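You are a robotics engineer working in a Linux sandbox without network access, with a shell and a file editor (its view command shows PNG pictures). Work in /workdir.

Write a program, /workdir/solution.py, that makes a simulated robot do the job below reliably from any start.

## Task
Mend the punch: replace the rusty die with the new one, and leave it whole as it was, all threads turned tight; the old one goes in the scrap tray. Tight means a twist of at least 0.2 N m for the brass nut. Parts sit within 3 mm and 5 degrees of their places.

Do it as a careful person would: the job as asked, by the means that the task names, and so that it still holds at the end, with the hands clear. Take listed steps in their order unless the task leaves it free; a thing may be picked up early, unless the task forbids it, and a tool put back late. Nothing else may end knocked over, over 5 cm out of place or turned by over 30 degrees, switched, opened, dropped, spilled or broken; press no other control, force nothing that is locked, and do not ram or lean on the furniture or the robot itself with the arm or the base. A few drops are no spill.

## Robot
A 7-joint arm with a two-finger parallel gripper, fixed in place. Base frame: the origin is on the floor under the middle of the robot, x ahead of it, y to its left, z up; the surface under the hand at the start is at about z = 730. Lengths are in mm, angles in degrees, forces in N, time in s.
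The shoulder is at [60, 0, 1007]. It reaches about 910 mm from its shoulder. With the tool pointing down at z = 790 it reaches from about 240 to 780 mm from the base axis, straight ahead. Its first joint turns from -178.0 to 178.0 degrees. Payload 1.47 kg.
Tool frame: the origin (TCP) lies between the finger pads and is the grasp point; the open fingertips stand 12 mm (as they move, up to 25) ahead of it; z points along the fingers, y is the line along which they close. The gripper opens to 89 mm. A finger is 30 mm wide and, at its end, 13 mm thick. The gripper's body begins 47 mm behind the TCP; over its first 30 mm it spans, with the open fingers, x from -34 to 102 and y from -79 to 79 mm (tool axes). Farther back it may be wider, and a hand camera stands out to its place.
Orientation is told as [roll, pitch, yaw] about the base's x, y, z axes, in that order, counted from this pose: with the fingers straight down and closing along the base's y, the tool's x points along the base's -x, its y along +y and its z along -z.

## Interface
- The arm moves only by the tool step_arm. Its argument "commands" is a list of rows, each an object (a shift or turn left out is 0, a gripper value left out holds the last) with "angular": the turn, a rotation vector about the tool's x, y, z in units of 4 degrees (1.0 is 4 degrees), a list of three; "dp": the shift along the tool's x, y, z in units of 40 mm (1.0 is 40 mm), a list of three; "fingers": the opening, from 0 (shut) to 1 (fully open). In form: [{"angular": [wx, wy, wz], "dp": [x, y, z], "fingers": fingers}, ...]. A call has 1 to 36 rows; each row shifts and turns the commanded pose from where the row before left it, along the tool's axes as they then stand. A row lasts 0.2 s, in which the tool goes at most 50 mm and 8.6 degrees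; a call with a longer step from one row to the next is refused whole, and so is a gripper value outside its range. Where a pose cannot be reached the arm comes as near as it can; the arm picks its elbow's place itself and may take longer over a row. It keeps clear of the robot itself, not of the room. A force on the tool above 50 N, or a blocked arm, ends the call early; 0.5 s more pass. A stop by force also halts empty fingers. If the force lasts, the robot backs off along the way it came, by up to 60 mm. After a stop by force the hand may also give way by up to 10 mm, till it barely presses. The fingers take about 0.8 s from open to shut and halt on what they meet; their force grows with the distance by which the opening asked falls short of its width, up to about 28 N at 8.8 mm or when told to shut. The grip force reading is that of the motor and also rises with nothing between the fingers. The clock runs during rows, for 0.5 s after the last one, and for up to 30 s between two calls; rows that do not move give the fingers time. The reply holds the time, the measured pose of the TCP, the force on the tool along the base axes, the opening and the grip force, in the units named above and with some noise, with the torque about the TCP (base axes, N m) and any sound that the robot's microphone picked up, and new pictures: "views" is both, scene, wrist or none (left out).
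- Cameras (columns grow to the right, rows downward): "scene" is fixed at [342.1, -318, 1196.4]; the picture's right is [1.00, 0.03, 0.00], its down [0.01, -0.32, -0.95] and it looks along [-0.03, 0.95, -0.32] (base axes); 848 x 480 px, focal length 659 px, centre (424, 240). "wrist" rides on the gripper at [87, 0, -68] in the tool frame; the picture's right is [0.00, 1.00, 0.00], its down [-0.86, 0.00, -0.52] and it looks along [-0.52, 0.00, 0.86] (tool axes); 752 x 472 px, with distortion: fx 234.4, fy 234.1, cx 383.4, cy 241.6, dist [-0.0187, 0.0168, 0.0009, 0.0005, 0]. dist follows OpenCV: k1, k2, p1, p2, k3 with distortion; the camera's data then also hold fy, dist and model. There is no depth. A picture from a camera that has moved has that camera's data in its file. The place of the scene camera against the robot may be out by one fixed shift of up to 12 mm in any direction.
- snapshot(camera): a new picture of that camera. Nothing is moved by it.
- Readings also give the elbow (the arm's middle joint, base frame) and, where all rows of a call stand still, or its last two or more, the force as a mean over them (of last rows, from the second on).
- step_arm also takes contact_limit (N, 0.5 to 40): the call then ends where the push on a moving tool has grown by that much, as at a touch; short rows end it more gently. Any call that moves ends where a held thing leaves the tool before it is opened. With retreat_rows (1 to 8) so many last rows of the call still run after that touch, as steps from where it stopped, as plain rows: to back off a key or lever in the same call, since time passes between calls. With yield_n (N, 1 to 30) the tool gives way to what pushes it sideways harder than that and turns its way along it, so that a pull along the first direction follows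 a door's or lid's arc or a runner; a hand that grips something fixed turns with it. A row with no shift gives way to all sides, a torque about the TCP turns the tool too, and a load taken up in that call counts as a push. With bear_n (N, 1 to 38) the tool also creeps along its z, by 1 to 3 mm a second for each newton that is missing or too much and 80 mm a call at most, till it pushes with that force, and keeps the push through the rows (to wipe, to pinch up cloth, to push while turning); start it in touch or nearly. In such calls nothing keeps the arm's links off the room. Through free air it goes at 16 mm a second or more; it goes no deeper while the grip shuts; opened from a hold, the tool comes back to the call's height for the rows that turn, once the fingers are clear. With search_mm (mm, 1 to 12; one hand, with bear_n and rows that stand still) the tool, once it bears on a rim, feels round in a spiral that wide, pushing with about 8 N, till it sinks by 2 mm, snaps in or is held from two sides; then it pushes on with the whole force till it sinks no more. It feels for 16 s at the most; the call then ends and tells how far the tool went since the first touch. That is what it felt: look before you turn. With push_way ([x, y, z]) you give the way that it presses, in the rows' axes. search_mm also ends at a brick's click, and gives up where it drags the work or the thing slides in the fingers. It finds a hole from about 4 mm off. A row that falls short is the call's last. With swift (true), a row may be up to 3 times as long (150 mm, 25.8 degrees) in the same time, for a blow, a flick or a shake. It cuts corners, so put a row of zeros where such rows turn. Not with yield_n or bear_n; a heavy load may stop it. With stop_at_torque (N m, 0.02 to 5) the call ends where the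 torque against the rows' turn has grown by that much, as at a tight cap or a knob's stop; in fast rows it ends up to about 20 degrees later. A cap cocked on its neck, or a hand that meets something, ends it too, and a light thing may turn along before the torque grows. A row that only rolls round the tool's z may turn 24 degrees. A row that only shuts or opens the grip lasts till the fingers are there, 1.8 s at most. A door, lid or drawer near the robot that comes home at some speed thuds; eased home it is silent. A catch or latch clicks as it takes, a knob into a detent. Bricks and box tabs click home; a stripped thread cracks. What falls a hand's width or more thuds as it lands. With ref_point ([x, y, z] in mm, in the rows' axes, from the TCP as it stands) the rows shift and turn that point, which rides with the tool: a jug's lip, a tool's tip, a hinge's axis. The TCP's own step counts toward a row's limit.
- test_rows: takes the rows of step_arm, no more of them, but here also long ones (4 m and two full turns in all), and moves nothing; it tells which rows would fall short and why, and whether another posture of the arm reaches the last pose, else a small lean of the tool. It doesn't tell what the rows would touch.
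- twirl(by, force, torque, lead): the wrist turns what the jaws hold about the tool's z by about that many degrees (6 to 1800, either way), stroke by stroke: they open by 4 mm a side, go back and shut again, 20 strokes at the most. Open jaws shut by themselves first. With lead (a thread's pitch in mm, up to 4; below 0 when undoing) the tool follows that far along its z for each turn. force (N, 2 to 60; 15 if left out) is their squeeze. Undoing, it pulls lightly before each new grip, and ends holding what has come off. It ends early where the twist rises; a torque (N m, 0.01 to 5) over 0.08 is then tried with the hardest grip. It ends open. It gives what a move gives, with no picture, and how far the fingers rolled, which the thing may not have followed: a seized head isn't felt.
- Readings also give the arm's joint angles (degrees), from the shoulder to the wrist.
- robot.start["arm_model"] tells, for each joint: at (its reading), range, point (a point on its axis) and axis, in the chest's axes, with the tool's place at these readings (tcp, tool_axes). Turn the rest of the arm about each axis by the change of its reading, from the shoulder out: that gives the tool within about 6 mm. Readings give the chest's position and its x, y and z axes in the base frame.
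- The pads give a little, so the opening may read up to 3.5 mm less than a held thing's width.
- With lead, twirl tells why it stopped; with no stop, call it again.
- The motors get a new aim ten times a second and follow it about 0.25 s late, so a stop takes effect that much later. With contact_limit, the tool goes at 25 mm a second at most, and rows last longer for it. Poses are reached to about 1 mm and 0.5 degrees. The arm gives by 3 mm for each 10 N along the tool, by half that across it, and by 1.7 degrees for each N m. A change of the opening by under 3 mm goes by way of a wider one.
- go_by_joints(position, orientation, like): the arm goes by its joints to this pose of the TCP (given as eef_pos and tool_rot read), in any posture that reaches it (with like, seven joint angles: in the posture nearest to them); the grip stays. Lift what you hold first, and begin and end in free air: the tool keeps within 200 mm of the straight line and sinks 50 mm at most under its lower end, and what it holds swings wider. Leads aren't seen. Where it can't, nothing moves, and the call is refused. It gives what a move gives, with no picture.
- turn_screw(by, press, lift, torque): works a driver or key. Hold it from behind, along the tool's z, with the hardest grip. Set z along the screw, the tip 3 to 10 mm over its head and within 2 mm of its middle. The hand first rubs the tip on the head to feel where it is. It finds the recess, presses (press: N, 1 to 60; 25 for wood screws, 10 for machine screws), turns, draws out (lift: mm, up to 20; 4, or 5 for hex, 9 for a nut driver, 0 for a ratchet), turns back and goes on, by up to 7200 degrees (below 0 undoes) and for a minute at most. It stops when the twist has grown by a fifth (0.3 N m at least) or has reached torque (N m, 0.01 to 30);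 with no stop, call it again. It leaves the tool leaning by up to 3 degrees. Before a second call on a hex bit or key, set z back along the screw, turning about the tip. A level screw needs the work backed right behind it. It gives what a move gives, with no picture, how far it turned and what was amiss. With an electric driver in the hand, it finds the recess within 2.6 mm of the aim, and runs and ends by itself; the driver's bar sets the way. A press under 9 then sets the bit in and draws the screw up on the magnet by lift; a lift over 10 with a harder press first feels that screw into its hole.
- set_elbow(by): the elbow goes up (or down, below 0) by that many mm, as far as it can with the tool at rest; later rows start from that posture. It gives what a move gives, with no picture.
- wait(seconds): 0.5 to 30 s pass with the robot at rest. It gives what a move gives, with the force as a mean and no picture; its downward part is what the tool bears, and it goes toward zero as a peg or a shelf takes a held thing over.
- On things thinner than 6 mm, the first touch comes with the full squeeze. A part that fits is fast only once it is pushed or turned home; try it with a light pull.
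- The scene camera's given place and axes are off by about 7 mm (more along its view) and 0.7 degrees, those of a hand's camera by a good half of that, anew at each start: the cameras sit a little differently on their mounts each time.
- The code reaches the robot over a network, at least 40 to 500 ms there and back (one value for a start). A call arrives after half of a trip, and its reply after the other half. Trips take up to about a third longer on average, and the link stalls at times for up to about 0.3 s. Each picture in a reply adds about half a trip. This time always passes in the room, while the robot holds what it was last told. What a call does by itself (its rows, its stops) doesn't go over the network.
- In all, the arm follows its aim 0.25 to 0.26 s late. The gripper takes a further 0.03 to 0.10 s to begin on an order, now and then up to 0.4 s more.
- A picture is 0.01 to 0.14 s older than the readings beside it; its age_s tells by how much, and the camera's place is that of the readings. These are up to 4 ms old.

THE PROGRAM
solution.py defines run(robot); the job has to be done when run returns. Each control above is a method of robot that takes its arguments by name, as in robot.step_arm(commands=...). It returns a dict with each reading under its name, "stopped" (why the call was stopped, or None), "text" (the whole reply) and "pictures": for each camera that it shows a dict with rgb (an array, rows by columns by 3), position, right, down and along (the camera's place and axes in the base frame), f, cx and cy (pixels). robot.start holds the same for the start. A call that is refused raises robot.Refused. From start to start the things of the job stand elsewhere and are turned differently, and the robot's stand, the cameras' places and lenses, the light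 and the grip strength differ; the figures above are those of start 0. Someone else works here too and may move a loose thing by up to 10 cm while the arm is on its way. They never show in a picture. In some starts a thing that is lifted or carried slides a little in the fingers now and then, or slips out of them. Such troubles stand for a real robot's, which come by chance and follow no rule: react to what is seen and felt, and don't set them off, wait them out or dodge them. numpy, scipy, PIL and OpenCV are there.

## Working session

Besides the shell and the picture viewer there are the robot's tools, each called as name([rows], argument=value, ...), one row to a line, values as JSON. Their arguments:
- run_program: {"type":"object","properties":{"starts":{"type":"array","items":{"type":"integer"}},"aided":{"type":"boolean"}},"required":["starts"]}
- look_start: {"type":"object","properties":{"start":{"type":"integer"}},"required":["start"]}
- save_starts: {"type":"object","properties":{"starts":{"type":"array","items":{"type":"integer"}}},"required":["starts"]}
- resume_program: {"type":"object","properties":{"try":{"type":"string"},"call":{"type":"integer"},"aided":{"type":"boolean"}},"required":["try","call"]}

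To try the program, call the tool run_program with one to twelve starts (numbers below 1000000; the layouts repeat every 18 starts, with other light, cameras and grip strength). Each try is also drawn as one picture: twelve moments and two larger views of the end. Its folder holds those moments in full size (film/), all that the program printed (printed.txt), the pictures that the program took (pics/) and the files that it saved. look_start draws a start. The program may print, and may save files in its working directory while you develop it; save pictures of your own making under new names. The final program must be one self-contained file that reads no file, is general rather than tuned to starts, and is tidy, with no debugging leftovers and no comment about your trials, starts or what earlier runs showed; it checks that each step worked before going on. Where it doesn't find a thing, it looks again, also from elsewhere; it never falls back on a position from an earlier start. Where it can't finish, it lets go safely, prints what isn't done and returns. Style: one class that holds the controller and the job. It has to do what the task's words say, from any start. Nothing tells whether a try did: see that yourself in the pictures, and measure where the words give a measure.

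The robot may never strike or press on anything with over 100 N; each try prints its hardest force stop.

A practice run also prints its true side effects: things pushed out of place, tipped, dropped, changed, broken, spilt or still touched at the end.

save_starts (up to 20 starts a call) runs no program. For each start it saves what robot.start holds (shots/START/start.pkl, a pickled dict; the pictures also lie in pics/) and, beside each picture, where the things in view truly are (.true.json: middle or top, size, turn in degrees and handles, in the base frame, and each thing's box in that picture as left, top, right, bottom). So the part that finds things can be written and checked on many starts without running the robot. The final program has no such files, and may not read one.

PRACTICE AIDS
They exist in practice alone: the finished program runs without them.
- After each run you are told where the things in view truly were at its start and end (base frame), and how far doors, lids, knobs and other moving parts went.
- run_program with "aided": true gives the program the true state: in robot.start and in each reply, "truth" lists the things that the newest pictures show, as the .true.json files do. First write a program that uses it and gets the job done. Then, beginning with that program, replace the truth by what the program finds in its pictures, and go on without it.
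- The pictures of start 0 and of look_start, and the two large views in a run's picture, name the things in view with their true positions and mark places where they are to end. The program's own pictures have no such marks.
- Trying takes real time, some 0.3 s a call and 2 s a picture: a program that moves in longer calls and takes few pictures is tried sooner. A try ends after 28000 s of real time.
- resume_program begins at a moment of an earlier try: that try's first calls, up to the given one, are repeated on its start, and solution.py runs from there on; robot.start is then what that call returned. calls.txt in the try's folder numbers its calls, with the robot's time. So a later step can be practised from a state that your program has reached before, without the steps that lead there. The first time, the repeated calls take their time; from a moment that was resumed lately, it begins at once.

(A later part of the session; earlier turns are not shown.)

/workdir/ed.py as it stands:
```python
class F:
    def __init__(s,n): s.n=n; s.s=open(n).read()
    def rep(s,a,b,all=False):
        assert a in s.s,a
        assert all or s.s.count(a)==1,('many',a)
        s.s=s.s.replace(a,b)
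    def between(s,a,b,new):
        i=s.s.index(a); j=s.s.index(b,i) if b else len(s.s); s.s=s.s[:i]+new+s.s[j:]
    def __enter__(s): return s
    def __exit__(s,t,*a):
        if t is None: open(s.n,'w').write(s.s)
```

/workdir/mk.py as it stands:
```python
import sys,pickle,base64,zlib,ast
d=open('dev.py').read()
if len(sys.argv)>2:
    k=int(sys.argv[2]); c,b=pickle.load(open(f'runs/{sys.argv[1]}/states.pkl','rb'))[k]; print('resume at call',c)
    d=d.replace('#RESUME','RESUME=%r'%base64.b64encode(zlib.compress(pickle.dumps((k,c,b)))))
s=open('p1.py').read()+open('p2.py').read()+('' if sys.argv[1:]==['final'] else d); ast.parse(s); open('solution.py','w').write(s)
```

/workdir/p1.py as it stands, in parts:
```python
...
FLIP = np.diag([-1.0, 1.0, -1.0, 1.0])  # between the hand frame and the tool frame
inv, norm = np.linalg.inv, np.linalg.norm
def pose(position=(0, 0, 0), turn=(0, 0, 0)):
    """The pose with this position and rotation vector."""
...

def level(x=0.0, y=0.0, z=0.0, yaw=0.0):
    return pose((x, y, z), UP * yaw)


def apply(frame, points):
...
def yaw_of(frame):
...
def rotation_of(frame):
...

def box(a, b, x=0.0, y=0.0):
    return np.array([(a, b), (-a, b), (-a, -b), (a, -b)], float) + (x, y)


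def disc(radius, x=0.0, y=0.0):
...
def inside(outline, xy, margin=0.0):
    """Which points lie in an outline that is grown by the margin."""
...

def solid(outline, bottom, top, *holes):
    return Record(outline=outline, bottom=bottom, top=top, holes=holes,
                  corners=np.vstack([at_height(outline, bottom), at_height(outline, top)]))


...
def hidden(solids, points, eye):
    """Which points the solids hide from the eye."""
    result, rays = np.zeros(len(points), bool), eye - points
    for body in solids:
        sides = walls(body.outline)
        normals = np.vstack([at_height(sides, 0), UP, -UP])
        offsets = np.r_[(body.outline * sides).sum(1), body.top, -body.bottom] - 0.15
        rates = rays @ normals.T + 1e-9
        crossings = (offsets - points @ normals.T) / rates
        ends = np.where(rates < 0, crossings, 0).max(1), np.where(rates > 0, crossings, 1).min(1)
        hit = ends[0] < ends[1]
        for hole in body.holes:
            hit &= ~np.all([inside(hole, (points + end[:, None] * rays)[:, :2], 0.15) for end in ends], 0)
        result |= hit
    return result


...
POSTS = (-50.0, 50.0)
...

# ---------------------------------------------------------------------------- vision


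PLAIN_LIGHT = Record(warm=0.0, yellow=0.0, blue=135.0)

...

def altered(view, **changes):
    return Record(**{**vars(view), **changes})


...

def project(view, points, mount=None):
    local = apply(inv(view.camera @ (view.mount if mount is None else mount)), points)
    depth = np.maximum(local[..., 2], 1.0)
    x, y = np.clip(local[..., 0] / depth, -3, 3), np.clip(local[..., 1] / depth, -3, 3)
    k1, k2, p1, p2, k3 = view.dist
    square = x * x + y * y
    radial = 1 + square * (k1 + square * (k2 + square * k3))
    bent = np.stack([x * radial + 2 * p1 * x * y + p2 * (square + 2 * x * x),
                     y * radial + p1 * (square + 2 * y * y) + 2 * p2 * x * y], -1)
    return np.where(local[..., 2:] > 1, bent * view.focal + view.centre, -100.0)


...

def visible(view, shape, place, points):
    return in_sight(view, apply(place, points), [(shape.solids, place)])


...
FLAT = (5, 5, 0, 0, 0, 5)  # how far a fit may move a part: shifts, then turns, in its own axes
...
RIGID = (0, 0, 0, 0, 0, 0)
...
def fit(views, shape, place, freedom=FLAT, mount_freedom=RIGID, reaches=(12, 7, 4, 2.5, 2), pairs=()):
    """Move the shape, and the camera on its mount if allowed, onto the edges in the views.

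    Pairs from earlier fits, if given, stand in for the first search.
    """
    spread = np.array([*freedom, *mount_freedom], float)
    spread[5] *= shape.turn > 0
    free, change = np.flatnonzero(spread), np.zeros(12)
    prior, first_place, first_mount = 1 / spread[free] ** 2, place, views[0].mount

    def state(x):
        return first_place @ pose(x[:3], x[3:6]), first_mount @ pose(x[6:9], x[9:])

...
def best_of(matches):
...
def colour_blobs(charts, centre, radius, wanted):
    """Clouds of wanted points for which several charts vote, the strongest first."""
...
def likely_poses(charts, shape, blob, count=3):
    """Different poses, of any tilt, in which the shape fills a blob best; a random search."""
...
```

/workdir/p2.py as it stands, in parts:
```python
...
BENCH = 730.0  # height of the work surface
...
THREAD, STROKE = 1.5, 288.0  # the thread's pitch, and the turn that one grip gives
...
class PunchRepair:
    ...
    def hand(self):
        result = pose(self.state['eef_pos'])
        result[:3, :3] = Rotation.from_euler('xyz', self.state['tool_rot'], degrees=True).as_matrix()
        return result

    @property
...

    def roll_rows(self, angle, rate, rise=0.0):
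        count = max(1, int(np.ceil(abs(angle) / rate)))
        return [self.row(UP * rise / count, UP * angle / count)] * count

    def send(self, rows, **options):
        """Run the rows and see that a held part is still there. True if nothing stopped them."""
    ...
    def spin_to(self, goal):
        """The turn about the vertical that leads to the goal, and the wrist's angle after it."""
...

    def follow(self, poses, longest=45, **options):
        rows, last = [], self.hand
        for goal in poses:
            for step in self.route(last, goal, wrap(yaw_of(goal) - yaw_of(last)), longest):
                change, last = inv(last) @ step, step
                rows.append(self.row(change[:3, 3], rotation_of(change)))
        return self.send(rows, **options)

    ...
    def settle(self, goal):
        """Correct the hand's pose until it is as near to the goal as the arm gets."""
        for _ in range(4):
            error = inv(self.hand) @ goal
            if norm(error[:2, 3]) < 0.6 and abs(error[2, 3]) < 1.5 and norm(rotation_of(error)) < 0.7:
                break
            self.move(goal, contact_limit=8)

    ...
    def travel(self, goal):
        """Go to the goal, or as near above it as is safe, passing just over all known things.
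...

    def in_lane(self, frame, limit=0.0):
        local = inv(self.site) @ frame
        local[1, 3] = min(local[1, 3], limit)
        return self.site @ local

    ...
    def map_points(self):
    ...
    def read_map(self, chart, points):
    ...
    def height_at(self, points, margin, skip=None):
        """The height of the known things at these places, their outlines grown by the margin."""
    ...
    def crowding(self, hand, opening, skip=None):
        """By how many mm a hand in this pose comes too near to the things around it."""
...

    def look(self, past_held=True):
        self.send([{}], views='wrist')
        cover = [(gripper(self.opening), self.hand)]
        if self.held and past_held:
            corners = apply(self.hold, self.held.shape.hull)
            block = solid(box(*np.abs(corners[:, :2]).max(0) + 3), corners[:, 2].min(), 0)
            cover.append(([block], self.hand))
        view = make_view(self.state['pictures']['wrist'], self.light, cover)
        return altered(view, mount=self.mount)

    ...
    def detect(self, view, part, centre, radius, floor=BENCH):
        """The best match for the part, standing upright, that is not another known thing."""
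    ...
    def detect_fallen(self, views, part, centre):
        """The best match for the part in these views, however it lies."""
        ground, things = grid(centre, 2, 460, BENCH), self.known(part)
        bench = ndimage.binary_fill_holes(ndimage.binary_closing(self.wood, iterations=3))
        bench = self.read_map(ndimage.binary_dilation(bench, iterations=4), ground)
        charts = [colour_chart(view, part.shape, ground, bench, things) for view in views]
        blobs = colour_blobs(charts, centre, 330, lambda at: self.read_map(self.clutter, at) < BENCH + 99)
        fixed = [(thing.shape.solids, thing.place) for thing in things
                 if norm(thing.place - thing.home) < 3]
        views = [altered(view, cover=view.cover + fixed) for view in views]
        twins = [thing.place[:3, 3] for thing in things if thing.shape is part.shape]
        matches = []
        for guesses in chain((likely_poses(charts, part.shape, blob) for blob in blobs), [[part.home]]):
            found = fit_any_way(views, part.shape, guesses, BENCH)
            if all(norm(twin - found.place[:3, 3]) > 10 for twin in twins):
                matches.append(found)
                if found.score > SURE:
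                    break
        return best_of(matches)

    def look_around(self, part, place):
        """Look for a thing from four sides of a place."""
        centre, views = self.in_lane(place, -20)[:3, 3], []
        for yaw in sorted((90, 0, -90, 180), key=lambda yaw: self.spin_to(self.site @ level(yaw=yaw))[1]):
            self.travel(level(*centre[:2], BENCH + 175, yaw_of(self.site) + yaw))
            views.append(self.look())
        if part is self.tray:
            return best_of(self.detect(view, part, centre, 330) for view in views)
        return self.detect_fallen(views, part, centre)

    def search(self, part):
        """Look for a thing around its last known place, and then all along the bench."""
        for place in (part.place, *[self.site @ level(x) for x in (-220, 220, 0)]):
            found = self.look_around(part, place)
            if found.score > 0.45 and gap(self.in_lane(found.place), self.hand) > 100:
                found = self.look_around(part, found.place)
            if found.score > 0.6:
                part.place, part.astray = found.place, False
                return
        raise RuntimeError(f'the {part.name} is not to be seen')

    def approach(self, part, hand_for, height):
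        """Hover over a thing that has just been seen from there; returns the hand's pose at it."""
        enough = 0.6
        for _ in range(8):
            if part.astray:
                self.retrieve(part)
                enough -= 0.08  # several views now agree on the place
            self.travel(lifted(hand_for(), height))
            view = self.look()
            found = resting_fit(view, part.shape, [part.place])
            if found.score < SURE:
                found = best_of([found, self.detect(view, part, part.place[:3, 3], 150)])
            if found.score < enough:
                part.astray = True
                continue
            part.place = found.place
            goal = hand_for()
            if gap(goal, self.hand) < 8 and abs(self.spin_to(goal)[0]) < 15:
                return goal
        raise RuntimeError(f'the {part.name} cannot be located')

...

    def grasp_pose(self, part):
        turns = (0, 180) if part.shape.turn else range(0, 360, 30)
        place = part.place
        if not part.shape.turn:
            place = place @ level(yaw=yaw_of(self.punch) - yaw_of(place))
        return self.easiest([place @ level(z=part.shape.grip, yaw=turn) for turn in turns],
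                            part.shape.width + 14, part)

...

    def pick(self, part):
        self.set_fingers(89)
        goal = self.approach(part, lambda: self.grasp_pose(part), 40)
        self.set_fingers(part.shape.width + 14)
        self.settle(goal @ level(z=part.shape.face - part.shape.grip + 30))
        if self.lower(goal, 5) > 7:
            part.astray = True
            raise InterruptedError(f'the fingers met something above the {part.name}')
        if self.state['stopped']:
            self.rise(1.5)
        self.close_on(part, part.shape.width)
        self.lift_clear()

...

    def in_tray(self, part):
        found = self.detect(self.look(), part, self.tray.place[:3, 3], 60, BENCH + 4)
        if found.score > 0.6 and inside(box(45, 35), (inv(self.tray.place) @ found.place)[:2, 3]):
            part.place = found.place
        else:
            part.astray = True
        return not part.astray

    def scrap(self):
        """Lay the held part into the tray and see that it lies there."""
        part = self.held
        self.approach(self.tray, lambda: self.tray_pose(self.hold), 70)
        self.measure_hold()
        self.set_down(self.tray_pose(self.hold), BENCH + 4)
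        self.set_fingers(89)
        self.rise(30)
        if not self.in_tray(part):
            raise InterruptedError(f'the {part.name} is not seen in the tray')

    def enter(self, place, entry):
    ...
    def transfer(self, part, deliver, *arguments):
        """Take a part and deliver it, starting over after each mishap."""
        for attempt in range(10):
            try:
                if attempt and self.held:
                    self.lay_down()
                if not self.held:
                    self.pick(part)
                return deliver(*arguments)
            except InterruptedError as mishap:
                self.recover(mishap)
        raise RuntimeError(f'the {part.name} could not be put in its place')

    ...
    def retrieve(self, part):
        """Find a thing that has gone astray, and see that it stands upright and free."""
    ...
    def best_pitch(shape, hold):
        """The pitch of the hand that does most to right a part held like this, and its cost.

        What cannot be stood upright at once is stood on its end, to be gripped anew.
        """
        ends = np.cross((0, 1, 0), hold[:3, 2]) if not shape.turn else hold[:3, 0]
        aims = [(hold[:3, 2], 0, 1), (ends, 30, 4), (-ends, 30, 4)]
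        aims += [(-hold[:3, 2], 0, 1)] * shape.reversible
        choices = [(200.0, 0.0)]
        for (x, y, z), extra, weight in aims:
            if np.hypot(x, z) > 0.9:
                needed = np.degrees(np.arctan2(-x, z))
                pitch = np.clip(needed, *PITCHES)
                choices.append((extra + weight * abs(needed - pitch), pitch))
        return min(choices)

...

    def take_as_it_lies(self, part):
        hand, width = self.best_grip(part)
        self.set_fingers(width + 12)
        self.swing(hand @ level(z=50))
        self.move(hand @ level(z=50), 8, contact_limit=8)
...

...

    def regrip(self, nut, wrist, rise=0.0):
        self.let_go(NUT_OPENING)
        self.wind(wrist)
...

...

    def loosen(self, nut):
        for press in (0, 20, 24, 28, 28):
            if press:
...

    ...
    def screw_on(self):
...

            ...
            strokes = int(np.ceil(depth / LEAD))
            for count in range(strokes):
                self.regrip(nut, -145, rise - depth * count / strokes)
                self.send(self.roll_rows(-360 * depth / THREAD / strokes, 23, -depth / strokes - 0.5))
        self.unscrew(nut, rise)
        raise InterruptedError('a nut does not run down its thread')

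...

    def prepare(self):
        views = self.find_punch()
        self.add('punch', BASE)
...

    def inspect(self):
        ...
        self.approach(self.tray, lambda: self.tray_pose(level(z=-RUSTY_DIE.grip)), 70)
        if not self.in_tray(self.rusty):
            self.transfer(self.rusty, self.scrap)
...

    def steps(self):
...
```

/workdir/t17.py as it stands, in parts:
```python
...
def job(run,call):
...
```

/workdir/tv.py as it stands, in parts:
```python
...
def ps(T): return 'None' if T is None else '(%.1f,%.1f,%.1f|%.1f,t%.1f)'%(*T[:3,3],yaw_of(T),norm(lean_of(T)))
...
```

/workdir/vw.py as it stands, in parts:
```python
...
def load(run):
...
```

View /workdir/v/o.png

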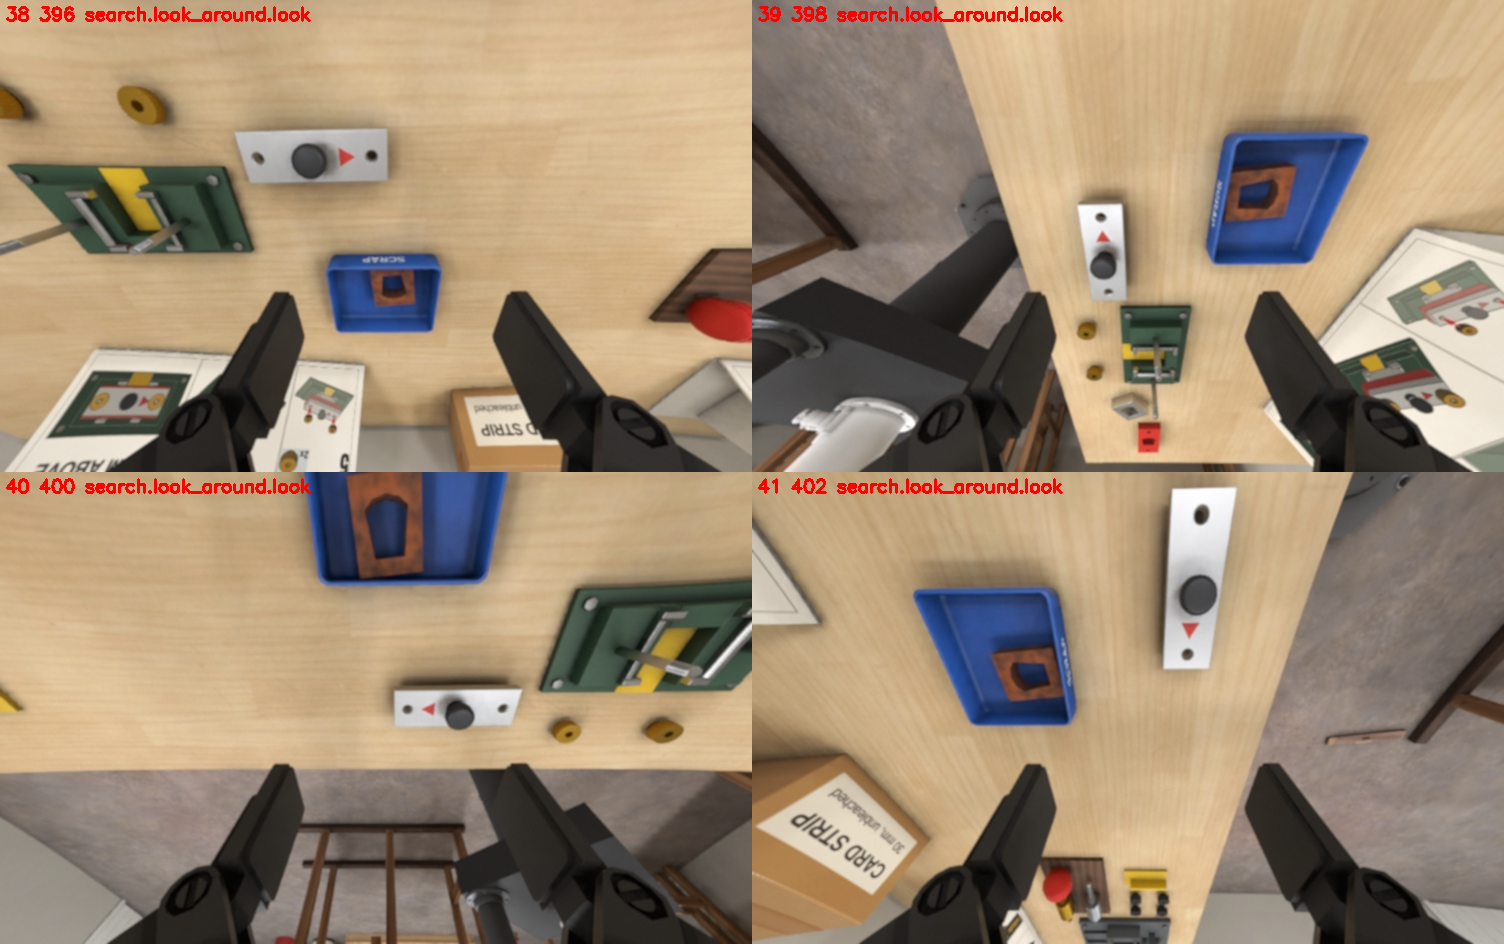

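```bash
cd /workdir && export OMP_NUM_THREADS=1; cat > /tmp/d.py <<'E'
from t17 import *
S=load('040_start11'); j,k=job('040_start11',402)
b=ndimage.binary_fill_holes(ndimage.binary_closing(j.wood, iterations=3)); b=ndimage.binary_dilation(b,iterations=4)
p=np.array([[184,751,743.]]); print(j.read_map(b,p), j.read_map(j.clutter,p), ps(inv(j.punch)@j.tray.place))
cv2.imwrite('v/o.png',cv2.resize(np.dstack([j.wood*255,np.clip(j.clutter-730,0,255),b*128]).astype(np.uint8)[::-1],None,fx=3,fy=3,interpolation=0))
E
PYTHONPATH=. python /tmp/d.py
```

```text
Traceback (most recent call last):
  File "/tmp/d.py", line 1, in <module>
    from t17 import *
  File "/workdir/t17.py", line 3, in <module>
    from tv import *
  File "/workdir/tv.py", line 2, in <module>
    from p1 import *
  File "/workdir/p1.py", line 12, in <module>
    import cv2
ModuleNotFoundError: No module named 'cv2'
```

View /workdir/v/o.png

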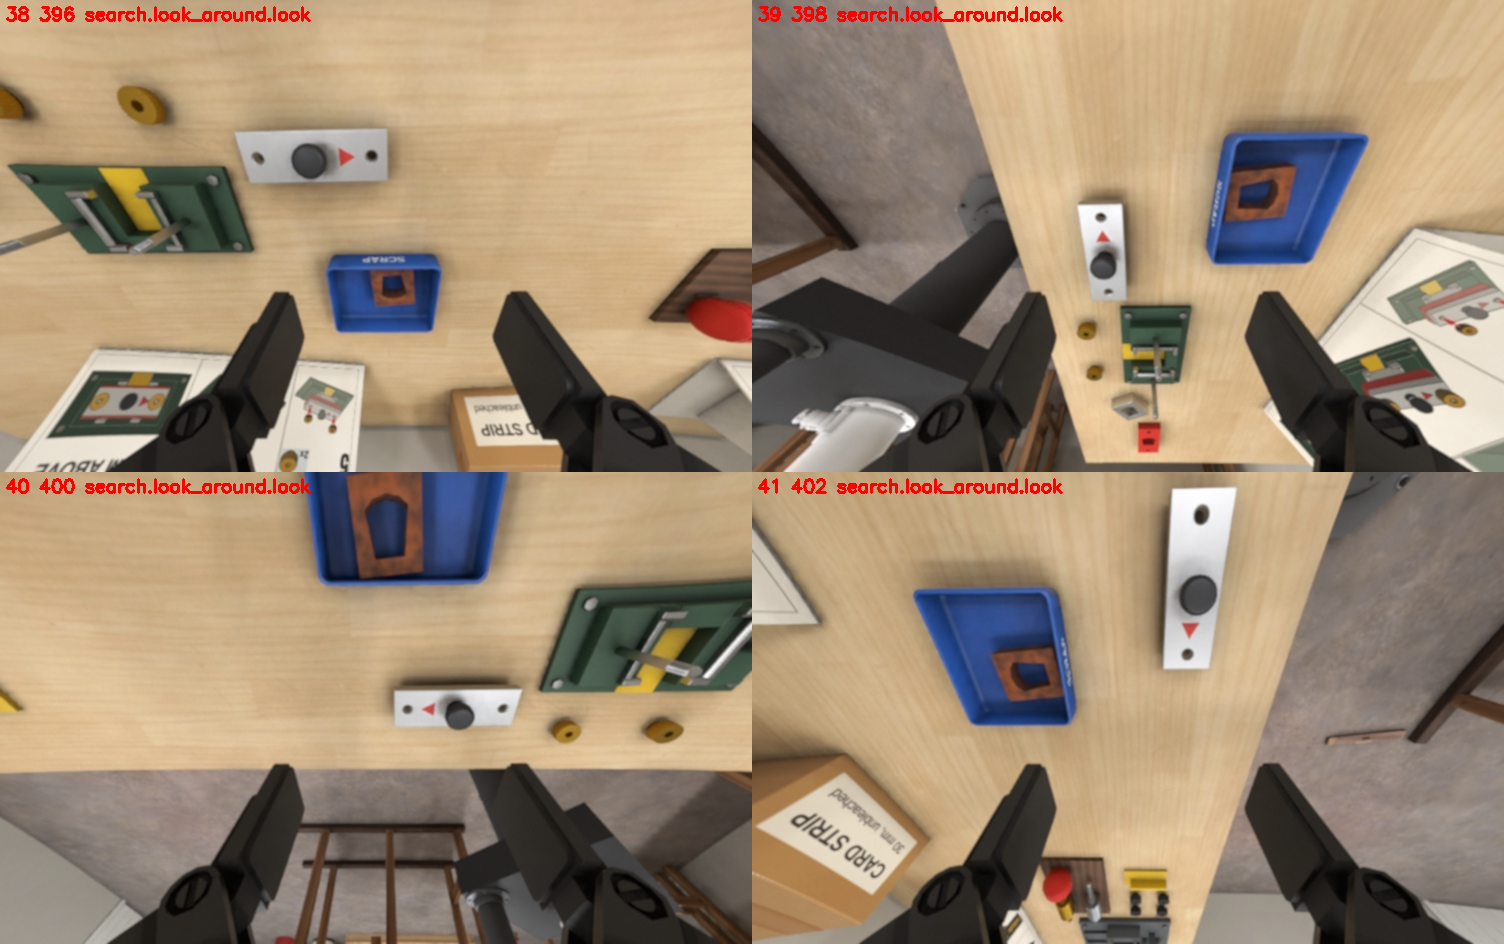

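```bash
cd /workdir && export OMP_NUM_THREADS=1; cp /tmp/d.py d_.py; python d_.py
```

```text
[False] [730.] (-252.8,111.1,-2.6|-179.9,t0.8)
```

View /workdir/v/o.png

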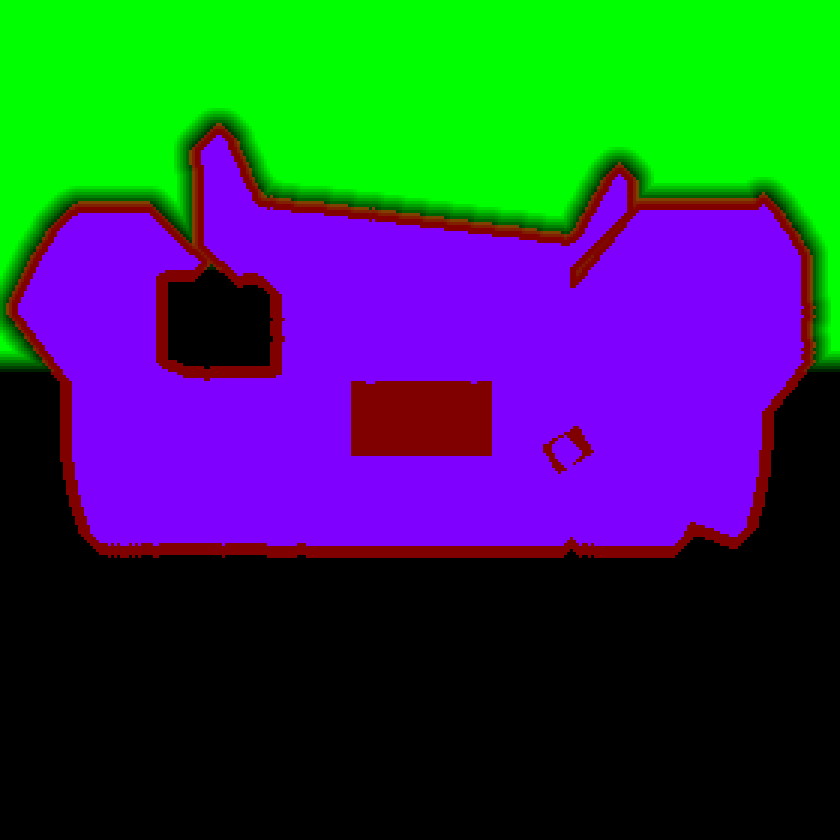

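```bash
cd /workdir && export OMP_NUM_THREADS=1; grep -n "PIC\|look_around (\|INJECT" runs/040_start17/log.txt | tail -27 | cut -c1-160; python vw.py 040_start17 29,30,31,32 1 0,0,752,472 2
```

```text
305:  PIC 22 pad(0.0,0.4,40.0|-0.0,t0) head(0.0,0.4,43.0|-0.0,t0) rusty die(0.0,0.4,22.0|-0.0,t0)
314:  > INJECT head 8 17
325:  PIC 23 head(134.3,-149.6,0.0|24.0,t90)
328:  PIC 24 head(134.3,-149.6,0.0|24.0,t90)
331:  PIC 25 head(134.3,-149.6,0.0|24.0,t90)
334:  PIC 26 head(134.3,-149.6,0.0|24.0,t90)
335:  > look_around ('head', '(143.8,-171.3,43.9|-154.4,t155.1)', 0.29)
340:  PIC 27
343:  PIC 28
346:  PIC 29
349:  PIC 30
350:  > look_around ('head', '(-60.4,-54.5,74.3|166.1,t98.4)', 0.24)
355:  PIC 31 nut(220.7,-1.2,0.0|-162.0,t0)
359:  PIC 32 nut(220.7,-1.2,0.0|-162.0,t0)
362:  PIC 33 nut(220.7,-1.2,0.0|-162.0,t0)
365:  PIC 34 nut(220.7,-1.2,0.0|-162.0,t0)
366:  > look_around ('head', '(143.1,-170.4,21.4|24.0,t91.2)', 0.83)
370:  PIC 35 head(134.3,-149.6,0.0|24.0,t90)
373:  PIC 36 head(134.3,-149.6,0.0|24.0,t90)
376:  PIC 37 head(134.3,-149.6,0.0|24.0,t90)
379:  PIC 38 head(134.3,-149.6,0.0|24.0,t90)
380:  > look_around ('head', '(73.0,-49.9,71.1|130.5,t97.6)', 0.22)
385:  PIC 39 pad(0.7,-0.3,37.0|-0.0,t5) nut(-60.8,-100.0,0.0|-133.0,t0) rusty die(0.0,0.4,22.0|-0.0,t0)
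388:  PIC 40 pad(0.7,-0.3,37.0|-0.0,t5) rusty die(0.0,0.4,22.0|-0.0,t0)
391:  PIC 41 pad(0.7,-0.3,37.0|-0.0,t5) rusty die(0.0,0.4,22.0|-0.0,t0)
394:  PIC 42 pad(0.7,-0.3,37.0|-0.0,t5) nut(-60.8,-100.0,0.0|-133.0,t0) rusty die(0.0,0.4,22.0|-0.0,t0)
395:  > look_around ('head', '(-92.9,-162.6,29.0|174.9,t108.4)', 0.1)
```

View /workdir/v/o.png

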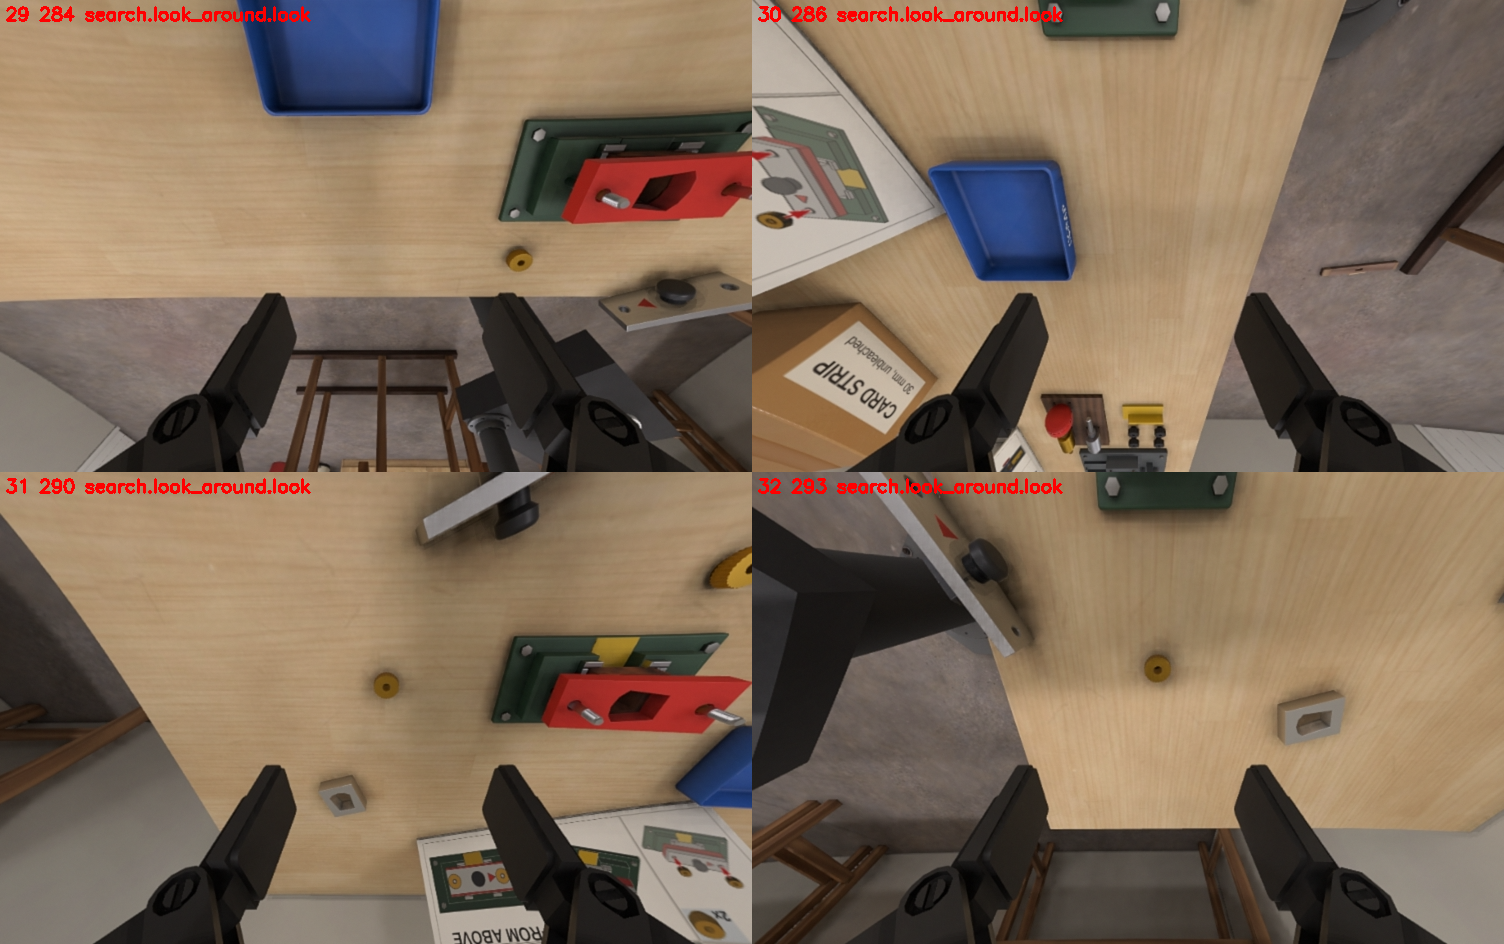

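```bash
cd /workdir && export OMP_NUM_THREADS=1; cat > e_.py <<'E'
from ed import F
with F('p2.py') as f:
    f.rep('''        bench = ndimage.binary_fill_holes(ndimage.binary_closing(self.wood, iterations=3))
        bench = self.read_map(ndimage.binary_dilation(bench, iterations=4), ground)
''','''        bench = self.wood | (self.height_at(self.map_points(), 10) > BENCH)
        bench = ndimage.binary_fill_holes(ndimage.binary_dilation(bench, iterations=6))
        bench = self.read_map(bench, ground)
''')
    f.rep('''        for guesses in chain((likely_poses(charts, part.shape, blob) for blob in blobs), [[part.home]]):
''','''        for guesses in chain((likely_poses(charts, part.shape, blob) for blob in blobs),
                             ([part.home], [part.place])):
''')
    f.rep('''                found = self.look_around(part, found.place)
''','''                part.place = found.place
                found = best_of([found, self.look_around(part, found.place)])
''')
E
python e_.py; python t17.py 040_start11 040_start17 > o1.txt & python t17.py 040_start1 040_start0 040_start13 040_start15 > o2.txt; wait; cat o1.txt o2.txt
```

```text
start11 250 'head', '(-0.0,0.1,42.8|-0.4,t1.0)', 0.92) -> (-0.0,0.1,42.8|-0.4,t1.0) 0.92 9s
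start11 272 'head', '(-0.1,0.4,42.7|-0.1,t1.0)', 0.93) -> (-0.1,0.4,42.7|-0.1,t1.0) 0.92 10s
start11 311 'pad', '(59.0,-1.4,27.3|1.0,t23.7)', 0.82) -> (59.0,-1.4,27.3|1.0,t23.7) 0.82 7s
start11 338 'pad', '(327.1,4.8,-0.9|120.3,t0.3)', 0.88) -> (327.1,4.8,-0.9|120.3,t0.3) 0.88 8s
start11 376 'rusty die', '(4.6,8.1,28.5|0.6,t0.6)', 0.87) -> (4.6,8.1,28.5|0.6,t0.3) 0.88 3s
start11 402 'rusty die', '(-9.3,0.3,25.7|2.2,t7.8)', 0.0) -> (-261.4,90.9,3.5|95.4,t0.3) 0.85 3s
start11 411 'rusty die', '(-5.2,-0.9,25.0|1.5,t12.2)', 0.0) -> (-261.4,91.1,3.4|95.2,t0.1) 0.81 4s
start11 422 'rusty die', '(2.2,0.2,22.6|-2.5,t11.1)', 0.0) -> (2.2,0.2,22.6|-2.5,t11.1) 0.00 3s
start11 432 'rusty die', '(0.4,-0.2,24.0|-0.3,t5.1)', 0.0) -> (-258.0,91.7,7.0|-5.6,t13.9) 0.54 10s
start17 204 'nut', '(225.8,1.3,14.0|161.0,t176.9)', 0.79) -> (225.8,1.3,14.0|-92.4,t177.0) 0.80 2s
start17 213 'nut', '(225.8,1.3,14.6|-109.3,t179.2)', 0.8) -> (225.8,1.3,14.6|-41.2,t179.3) 0.80 3s
start17 240 'nut', '(217.7,-0.2,-0.8|73.4,t0.5)', 0.94) -> (218.0,-0.3,-0.7|-41.3,t1.3) 0.94 3s
start17 276 'head', '(143.8,-171.3,43.9|-154.4,t155.1)', 0.29) -> (2.8,-0.4,81.0|-139.6,t174.8) 0.01 54s
start17 286 'head', '(-60.4,-54.5,74.3|166.1,t98.4)', 0.24) -> (-268.2,-164.2,25.5|-2.2,t105.0) 0.09 40s
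start17 297 'head', '(143.1,-170.4,21.4|24.0,t91.2)', 0.83) -> (143.1,-170.4,21.4|24.0,t91.2) 0.83 9s
start17 306 'head', '(73.0,-49.9,71.1|130.5,t97.6)', 0.22) -> (107.6,-172.6,46.8|-86.9,t151.3) 0.22 40s
start17 316 'head', '(-92.9,-162.6,29.0|174.9,t108.4)', 0.1) -> (-91.3,-164.3,26.9|176.8,t110.1) 0.04 43s
start1 221 'head', '(0.1,1.1,42.2|-0.1,t1.7)', 0.89) -> (0.1,1.1,42.2|-0.1,t1.7) 0.89 9s
start1 243 'head', '(-0.2,0.3,42.1|-0.2,t1.2)', 0.88) -> (-0.2,0.2,42.1|-0.2,t1.2) 0.89 11s
start1 270 'head', '(209.4,-78.4,-1.2|0.1,t0.6)', 0.89) -> (209.4,-78.4,-1.2|0.1,t0.6) 0.89 7s
start1 325 'rusty die', '(12.3,110.4,29.2|4.3,t101.9)', 0.49) -> (12.5,110.4,29.2|4.5,t101.9) 0.49 6s
start1 334 'rusty die', '(16.8,107.9,27.5|1.6,t93.0)', 0.5) -> (15.4,107.5,27.6|3.2,t92.9) 0.49 9s
start1 344 'rusty die', '(12.2,110.2,29.4|3.8,t101.9)', 0.49) -> (12.2,110.1,29.5|3.7,t102.0) 0.49 5s
start1 353 'rusty die', '(15.7,106.4,33.5|-174.0,t103.6)', 0.4) -> (14.7,89.0,29.1|-9.7,t76.5) 0.42 13s
start1 363 'rusty die', '(13.0,106.0,28.3|4.6,t90.5)', 0.76) -> (12.6,110.0,29.8|4.5,t101.7) 0.52 5s
start1 390 'rusty die', '(362.8,-9.5,-1.2|59.7,t1.1)', 0.96) -> (362.8,-9.5,-1.2|59.7,t1.1) 0.96 5s
start0 236 'pad', '(219.5,-65.9,-1.2|2.6,t0.1)', 0.93) -> (219.5,-65.8,-1.2|2.6,t0.2) 0.93 8s
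start0 339 'head', '(-200.8,-31.0,-1.3|1.3,t0.9)', 0.94) -> (-200.8,-31.0,-1.3|1.3,t0.8) 0.94 7s
start13 254 'head', '(0.4,0.7,42.5|0.1,t1.0)', 0.93) -> (0.4,0.7,42.5|0.1,t1.0) 0.93 8s
start13 280 'head', '(-191.4,-18.2,-0.8|-4.0,t1.2)', 0.94) -> (-191.4,-18.2,-0.8|-4.0,t1.2) 0.94 10s
start13 321 'pad', '(186.0,2.1,11.6|-4.1,t11.2)', 0.91) -> (186.0,2.1,11.6|-4.2,t11.2) 0.91 9s
start13 349 'pad', '(298.8,12.0,-0.7|120.2,t0.2)', 0.93) -> (298.8,12.0,-0.7|120.2,t0.2) 0.93 9s
start13 370 'pad', '(300.6,0.4,-0.9|175.4,t0.2)', 0.91) -> (300.6,0.4,-0.9|175.4,t0.1) 0.91 6s
start13 448 'pad', '(131.1,0.9,-0.7|-91.2,t0.2)', 0.91) -> (131.1,0.9,-0.7|-91.2,t0.2) 0.91 6s
start13 475 'pad', '(312.9,3.2,-0.8|150.2,t0.1)', 0.94) -> (312.9,3.2,-0.8|150.2,t0.1) 0.94 6s
start15 199 'nut', '(120.7,-3.2,-0.5|-46.3,t4.5)', 0.89) -> (120.8,-2.4,-0.8|128.2,t3.0) 0.90 4s
start15 263 'rusty die', '(-294.2,-23.9,-1.3|-142.9,t1.0)', 0.94) -> (-294.2,-23.9,-1.3|-142.9,t1.0) 0.94 5s
start15 319 'pad', '(-182.0,-67.6,-1.5|0.2,t0.4)', 0.9) -> (-182.0,-67.6,-1.4|0.2,t0.4) 0.90 7s
start15 345 'pad', '(-306.6,-50.6,-1.3|150.2,t0.3)', 0.89) -> (-306.6,-50.6,-1.3|150.2,t0.3) 0.89 6s
start15 368 'pad', '(-14.4,-0.6,79.7|7.4,t0.2)', 0.84) -> (-14.4,-0.6,79.7|7.4,t0.2) 0.84 7s
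start15 406 'head', '(131.4,-97.2,-1.1|-1.1,t1.2)', 0.91) -> (131.4,-97.2,-1.1|-1.1,t1.2) 0.91 7s
```

```bash
cd /workdir && cat > e_.py <<'E'
from ed import F
with F('p2.py') as f:
    f.between('    def in_tray(self, part):','    def scrap(self):','''    def scrapped(self, part):
        """Whether this part is the rusty die, and is known to lie in the tray."""
        middle = apply(inv(self.tray.place) @ part.place, part.shape.middle)
        return (part is self.rusty and not part.astray and middle[2] < 40
                and inside(box(45, 36), middle[:2]))

    def check_tray(self):
        """Look down into the tray. True if the rusty die lies there."""
        found = self.detect(self.look(), self.rusty, self.tray.place[:3, 3], 60, BENCH + 4)
        if found.score > 0.6:
            self.rusty.place = found.place
        self.rusty.astray = found.score <= 0.6
        return self.scrapped(self.rusty)

''')
    f.rep('''        """Lay the held part into the tray and see that it lies there."""
        part = self.held
''','''        """Lay the held die into the tray and see that it lies there."""
''')
    f.rep('''        if not self.in_tray(part):
            raise InterruptedError(f'the {part.name} is not seen in the tray')
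''','''        if not self.check_tray():
            raise InterruptedError('the rusty die is not seen in the tray')
''')
    f.rep('''                if not self.held:
                    self.pick(part)
                return deliver(*arguments)
''','''                if part.astray:
                    self.retrieve(part)
                if not self.held:
                    if self.scrapped(part):
                        return
                    self.pick(part)
                deliver(*arguments)
                return
''')
    f.rep('''            if part is self.tray:
                return
            if part.shape.reversible''','''            if part is self.tray or self.scrapped(part):
                return
            if part.shape.reversible''')
    f.rep('if not self.in_tray(self.rusty):','if not self.check_tray():')
E
python e_.py; cat ed.py; python mk.py final; awk 'length>100 {print FILENAME":"FNR": "$0}' p1.py p2.py; python -m pyflakes solution.py 2>&1 | head; python -m pycodestyle --max-line-length=100 solution.py 2>&1 | head -3
```

```text
class F:
    def __init__(s,n): s.n=n; s.s=open(n).read()
    def rep(s,a,b,all=False):
        assert a in s.s,a
        assert all or s.s.count(a)==1,('many',a)
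        s.s=s.s.replace(a,b)
    def between(s,a,b,new):
        i=s.s.index(a); j=s.s.index(b,i) if b else len(s.s); s.s=s.s[:i]+new+s.s[j:]
    def __enter__(s): return s
    def __exit__(s,t,*a):
        if t is None: open(s.n,'w').write(s.s)
p1.py:199:             hit &= ~np.all([inside(hole, (points + end[:, None] * rays)[:, :2], 0.15) for end in ends], 0)
p1.py:266:     [*[solid(disc(4, x), 22, 80) for x in POSTS], *[solid(box(3, 32, x), 22, 30) for x in (-34, 34)],
p1.py:329:     """A picture with its camera. The cover lists solids that may block the view, with their pose."""
p1.py:459: def fit(views, shape, place, freedom=FLAT, mount_freedom=RIGID, reaches=(12, 7, 4, 2.5, 2), pairs=()):
p2.py:38:         result[:3, :3] = Rotation.from_euler('xyz', self.state['tool_rot'], degrees=True).as_matrix()
p2.py:52:         return {'dp': (apply(FLIP, shift) / 40).tolist(), 'angular': (apply(FLIP, turn) / 4).tolist()}
p2.py:127:             if norm(error[:2, 3]) < 0.6 and abs(error[2, 3]) < 1.5 and norm(rotation_of(error)) < 0.7:
p2.py:257:             return self.crowding(hand, opening, skip) + abs(spin) / 100 + max(abs(wrist) - 150, 0) / 8
p2.py:324:         """Look at the punch from all round, to fix its place and the camera's; returns the views."""
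p2.py:390:         blobs = colour_blobs(charts, centre, 330, lambda at: self.read_map(self.clutter, at) < BENCH + 99)
p2.py:408:         for yaw in sorted((90, 0, -90, 180), key=lambda yaw: self.spin_to(self.site @ level(yaw=yaw))[1]):
p2.py:452:         for enough, slides, sags, swings in ((1, [0], [0], [0]), (0.8, (0, -7, 7), (0, -5), (0, -12, 12)),
p2.py:888:                 self.send(self.roll_rows(-360 * depth / THREAD / strokes, 23, -depth / strokes - 0.5))
p2.py:893:         """Do a nut up until it bears more than the torque asked, and on as far as the grip holds."""
p2.py:979:                 print(f'Stopped: {problem}. Not done: {", ".join(name for name, _ in steps[number:])}.')
python3.13: No module named pyflakes
python3.13: No module named pycodestyle
```

```bash
cd /workdir && cat > e_.py <<'E'
from ed import F
with F('p1.py') as f:
    f.rep('''        for hole in body.holes:
            hit &= ~np.all([inside(hole, (points + end[:, None] * rays)[:, :2], 0.15) for end in ends], 0)
''','''        for hole in body.holes:
            passage = (points + np.array(ends)[..., None] * rays)[..., :2]
            hit &= ~inside(hole, passage, 0.15).all(0)
''')
    f.rep('''    [*[solid(disc(4, x), 22, 80) for x in POSTS], *[solid(box(3, 32, x), 22, 30) for x in (-34, 34)],
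''','''    [*[solid(disc(4, x), 22, 80) for x in POSTS],
     *[solid(box(3, 32, x), 22, 30) for x in (-34, 34)],
''')
    f.rep('"""A picture with its camera. The cover lists solids that may block the view, with their pose."""',
          '"""A picture with its camera. The cover lists solids that may block it, with their pose."""')
    f.rep('''def fit(views, shape, place, freedom=FLAT, mount_freedom=RIGID, reaches=(12, 7, 4, 2.5, 2), pairs=()):
''','''def fit(views, shape, place, freedom=FLAT, mount_freedom=RIGID, reaches=(12, 7, 4, 2.5, 2),
        pairs=()):
''')
    f.rep('''    Pairs from earlier fits, if given, stand in for the first search.
''','''    Each round searches as many pixels as its reach. Pairs of points and pixels, if given, stand
    in for the first search. The result's score, from 0 to 1, tells how well the shape matches.
''')
    f.rep('''# ---------------------------------------------------------------------------- vision


PLAIN''','''# ---------------------------------------------------------------------------- vision

PLAIN''')
    f.rep('''def altered(view, **changes):
    return Record(**{**vars(view), **changes})''','''def altered(record, **changes):
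    return Record(**{**vars(record), **changes})''')
    f.rep('''def project(view, points, mount=None):
''','''def project(view, points, mount=None):
    """The pixels at which the view shows these points."""
''')
    f.rep('''def visible(view, shape, place, points):
''','''def visible(view, shape, place, points):
    """Which of these points of the shape are in sight and not hidden by the shape itself."""
''')
    f.rep('''def level(x=0.0, y=0.0, z=0.0, yaw=0.0):
''','''def level(x=0.0, y=0.0, z=0.0, yaw=0.0):
    """A pose that is turned about the vertical only."""
''')
    f.rep('''def box(a, b, x=0.0, y=0.0):
''','''def box(a, b, x=0.0, y=0.0):
    """The outline of a rectangle with these half sides."""
''')
    f.rep('''def solid(outline, bottom, top, *holes):
''','''def solid(outline, bottom, top, *holes):
    """An upright prism."""
''')
with F('p2.py') as f:
    f.rep('''        result = pose(self.state['eef_pos'])
        result[:3, :3] = Rotation.from_euler('xyz', self.state['tool_rot'], degrees=True).as_matrix()
        return result
''','''        turn = Rotation.from_euler('xyz', self.state['tool_rot'], degrees=True)
        return pose(self.state['eef_pos'], turn.as_rotvec(degrees=True))
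''')
    f.rep('''        return {'dp': (apply(FLIP, shift) / 40).tolist(), 'angular': (apply(FLIP, turn) / 4).tolist()}
''','''        return {'dp': (apply(FLIP, shift) / 40).tolist(),
                'angular': (apply(FLIP, turn) / 4).tolist()}
''')
    f.rep('''            error = inv(self.hand) @ goal
            if norm(error[:2, 3]) < 0.6 and abs(error[2, 3]) < 1.5 and norm(rotation_of(error)) < 0.7:
''','''            error = inv(self.hand) @ goal
            x, y, z = error[:3, 3]
            if np.hypot(x, y) < 0.6 and abs(z) < 1.5 and norm(rotation_of(error)) < 0.7:
''')
    f.rep('''            return self.crowding(hand, opening, skip) + abs(spin) / 100 + max(abs(wrist) - 150, 0) / 8
''','''            turning = abs(spin) / 100 + max(abs(wrist) - 150, 0) / 8
            return self.crowding(hand, opening, skip) + turning
''')
    f.rep('''"""Look at the punch from all round, to fix its place and the camera's; returns the views."""''',
          '''"""Look at the punch from all round, to fix its place and the camera's. Gives the views."""''')
    f.rep('''        blobs = colour_blobs(charts, centre, 330, lambda at: self.read_map(self.clutter, at) < BENCH + 99)
''','''        blobs = colour_blobs(charts, centre, 330,
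                             lambda points: self.read_map(self.clutter, points) < BENCH + 99)
''')
    f.rep('''        for yaw in sorted((90, 0, -90, 180), key=lambda yaw: self.spin_to(self.site @ level(yaw=yaw))[1]):
            self.travel(level(*centre[:2], BENCH + 175, yaw_of(self.site) + yaw))
''','''        yaws = yaw_of(self.site) + np.arange(0, 360, 90)
        for yaw in sorted(yaws, key=lambda yaw: self.spin_to(level(*self.site[:3, 3], yaw))[1]):
            self.travel(level(*centre[:2], BENCH + 175, yaw))
''')
    f.rep('''        for enough, slides, sags, swings in ((1, [0], [0], [0]), (0.8, (0, -7, 7), (0, -5), (0, -12, 12)),
                                             (0.55, range(-36, 37, 12), [-3], range(-90, 91, 15))):
''','''        searches = ((1, [0], [0], [0]), (0.8, (0, -7, 7), (0, -5), (0, -12, 12)),
                    (0.55, range(-36, 37, 12), [-3], range(-90, 91, 15)))
        for enough, slides, sags, swings in searches:
''')
    f.rep('''            for count in range(strokes):
                self.regrip(nut, -145, rise - depth * count / strokes)
                self.send(self.roll_rows(-360 * depth / THREAD / strokes, 23, -depth / strokes - 0.5))
''','''            advance = depth / strokes if strokes else 0
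            for count in range(strokes):
                self.regrip(nut, -145, rise - count * advance)
                self.send(self.roll_rows(-360 * advance / THREAD, 23, -advance - 0.5))
'''.replace(' if strokes else 0',''))
    f.rep('"""Do a nut up until it bears more than the torque asked, and on as far as the grip holds."""',
          '"""Do a nut up until it bears more than the torque asked, and on while the grip holds."""')
    f.rep('''                print(f'Stopped: {problem}. Not done: {", ".join(name for name, _ in steps[number:])}.')
''','''                left = ', '.join(name for name, _ in steps[number:])
                print(f'Stopped: {problem}. Not done: {left}.')
''')
    for a,b in [('    def roll_rows(self, angle, rate, rise=0.0):\n','Rows that roll the hand by the angle, at most by the rate in each, while it rises.'),
      ('    def follow(self, poses, longest=45, **options):\n','Go through these poses. True if nothing stopped the hand.'),
      ('    def in_lane(self, frame, limit=0.0):\n',"The pose, drawn forward to the robot's side of the punch."),
      ('    def look(self, past_held=True):\n','A view from the wrist camera; the fingers, and what they hold, count as its cover.'),
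      ('    def grasp_pose(self, part):\n','The pose of the hand that takes an upright part by its sides.'),
      ('    def regrip(self, nut, wrist, rise=0.0):\n','Take a nut on its post anew, with the wrist wound to this angle.'),
      ('    def loosen(self, nut):\n','Undo a tight nut, ever more firmly, until it turns with little torque.'),
      ('    def take_as_it_lies(self, part):\n','Pick up a part that has fallen over, or lies too close to other things.'),
      ('    def prepare(self):\n','Find the punch, the new die and the tray, and map the free bench.'),
      ('    def pick(self, part):\n','Find a part where it lies now, grip it and lift it clear.'),
      ]:
        f.rep(a,a+'        """'+b+'"""\n')
E
python e_.py; python mk.py final; awk 'length>100 {print FILENAME":"FNR": "$0}' p1.py p2.py
cat > un.py <<'E'
import ast,re,collections
s=open('solution.py').read(); t=ast.parse(s)
names=collections.Counter(re.findall(r'[A-Za-z_]\w*',s))
for n in ast.walk(t):
    if isinstance(n,(ast.FunctionDef,ast.ClassDef)) and names[n.name]<2: print('unused def',n.name)
    if isinstance(n,ast.Name) and isinstance(n.ctx,ast.Store) and names[n.id]<2: print('unused name',n.id)
    if isinstance(n,ast.FunctionDef):
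        loads={m.id for m in ast.walk(n) if isinstance(m,ast.Name) and isinstance(m.ctx,ast.Load)}
        for a in n.args.args:
            if a.arg not in loads: print('unused arg',n.name,a.arg)
        for m in ast.walk(n):
            if isinstance(m,ast.Name) and isinstance(m.ctx,ast.Store) and m.id not in loads and m.id!='_': print('unused local',n.name,m.id)
    if isinstance(n,ast.alias) and names[(n.asname or n.name)]<2: print('unused import',n.name)
E
python un.py; grep -n -B3 -A1 -- "----- the job" solution.py; export OMP_NUM_THREADS=1; python t17.py 040_start11 | head -7
```

```text
unused def __init__
unused local best_pitch y
668-    return best_of(matches)
669-
670-
671:# ---------------------------------------------------------------------------- the job
672-
start11 250 'head', '(-0.0,0.1,42.8|-0.4,t1.0)', 0.92) -> (-0.0,0.1,42.8|-0.4,t1.0) 0.92 13s
start11 272 'head', '(-0.1,0.4,42.7|-0.1,t1.0)', 0.93) -> (-0.1,0.4,42.7|-0.1,t1.0) 0.92 6s
start11 311 'pad', '(59.0,-1.4,27.3|1.0,t23.7)', 0.82) -> (59.0,-1.4,27.3|1.0,t23.7) 0.82 7s
start11 338 'pad', '(327.1,4.8,-0.9|120.3,t0.3)', 0.88) -> (327.1,4.8,-0.9|120.3,t0.3) 0.88 6s
start11 376 'rusty die', '(4.6,8.1,28.5|0.6,t0.6)', 0.87) -> (4.6,8.1,28.5|0.6,t0.3) 0.88 3s
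start11 402 'rusty die', '(-9.3,0.3,25.7|2.2,t7.8)', 0.0) -> (-261.4,90.9,3.5|95.4,t0.3) 0.85 3s
start11 411 'rusty die', '(-5.2,-0.9,25.0|1.5,t12.2)', 0.0) -> (-261.4,91.1,3.4|95.2,t0.1) 0.81 3sTraceback (most recent call last):
  File "/workdir/t17.py", line 26, in <module>
    print(run[4:],n,old,'->',ps(None if f.place is None else inv(j.punch)@f.place),'%.2f'%f.score,'%.0fs'%(time.time()-t),flush=True)
    ~~~~~^^^^^^^^^^^^^^^^^^^^^^^^^^^^^^^^^^^^^^^^^^^^^^^^^^^^^^^^^^^^^^^^^^^^^^^^^^^^^^^^^^^^^^^^^^^^^^^^^^^^^^^^^^^^^^^^^^^^^^^^^^^^
BrokenPipeError: [Errno 32] Broken pipe
Exception ignored on flushing sys.stdout:
BrokenPipeError: [Errno 32] Broken pipe
```

```bash
cd /workdir && sed -i 's/for (x, y, z), extra, weight in aims/for (x, _, z), extra, weight in aims/' p2.py && python mk.py
```

```text
(no output)
```

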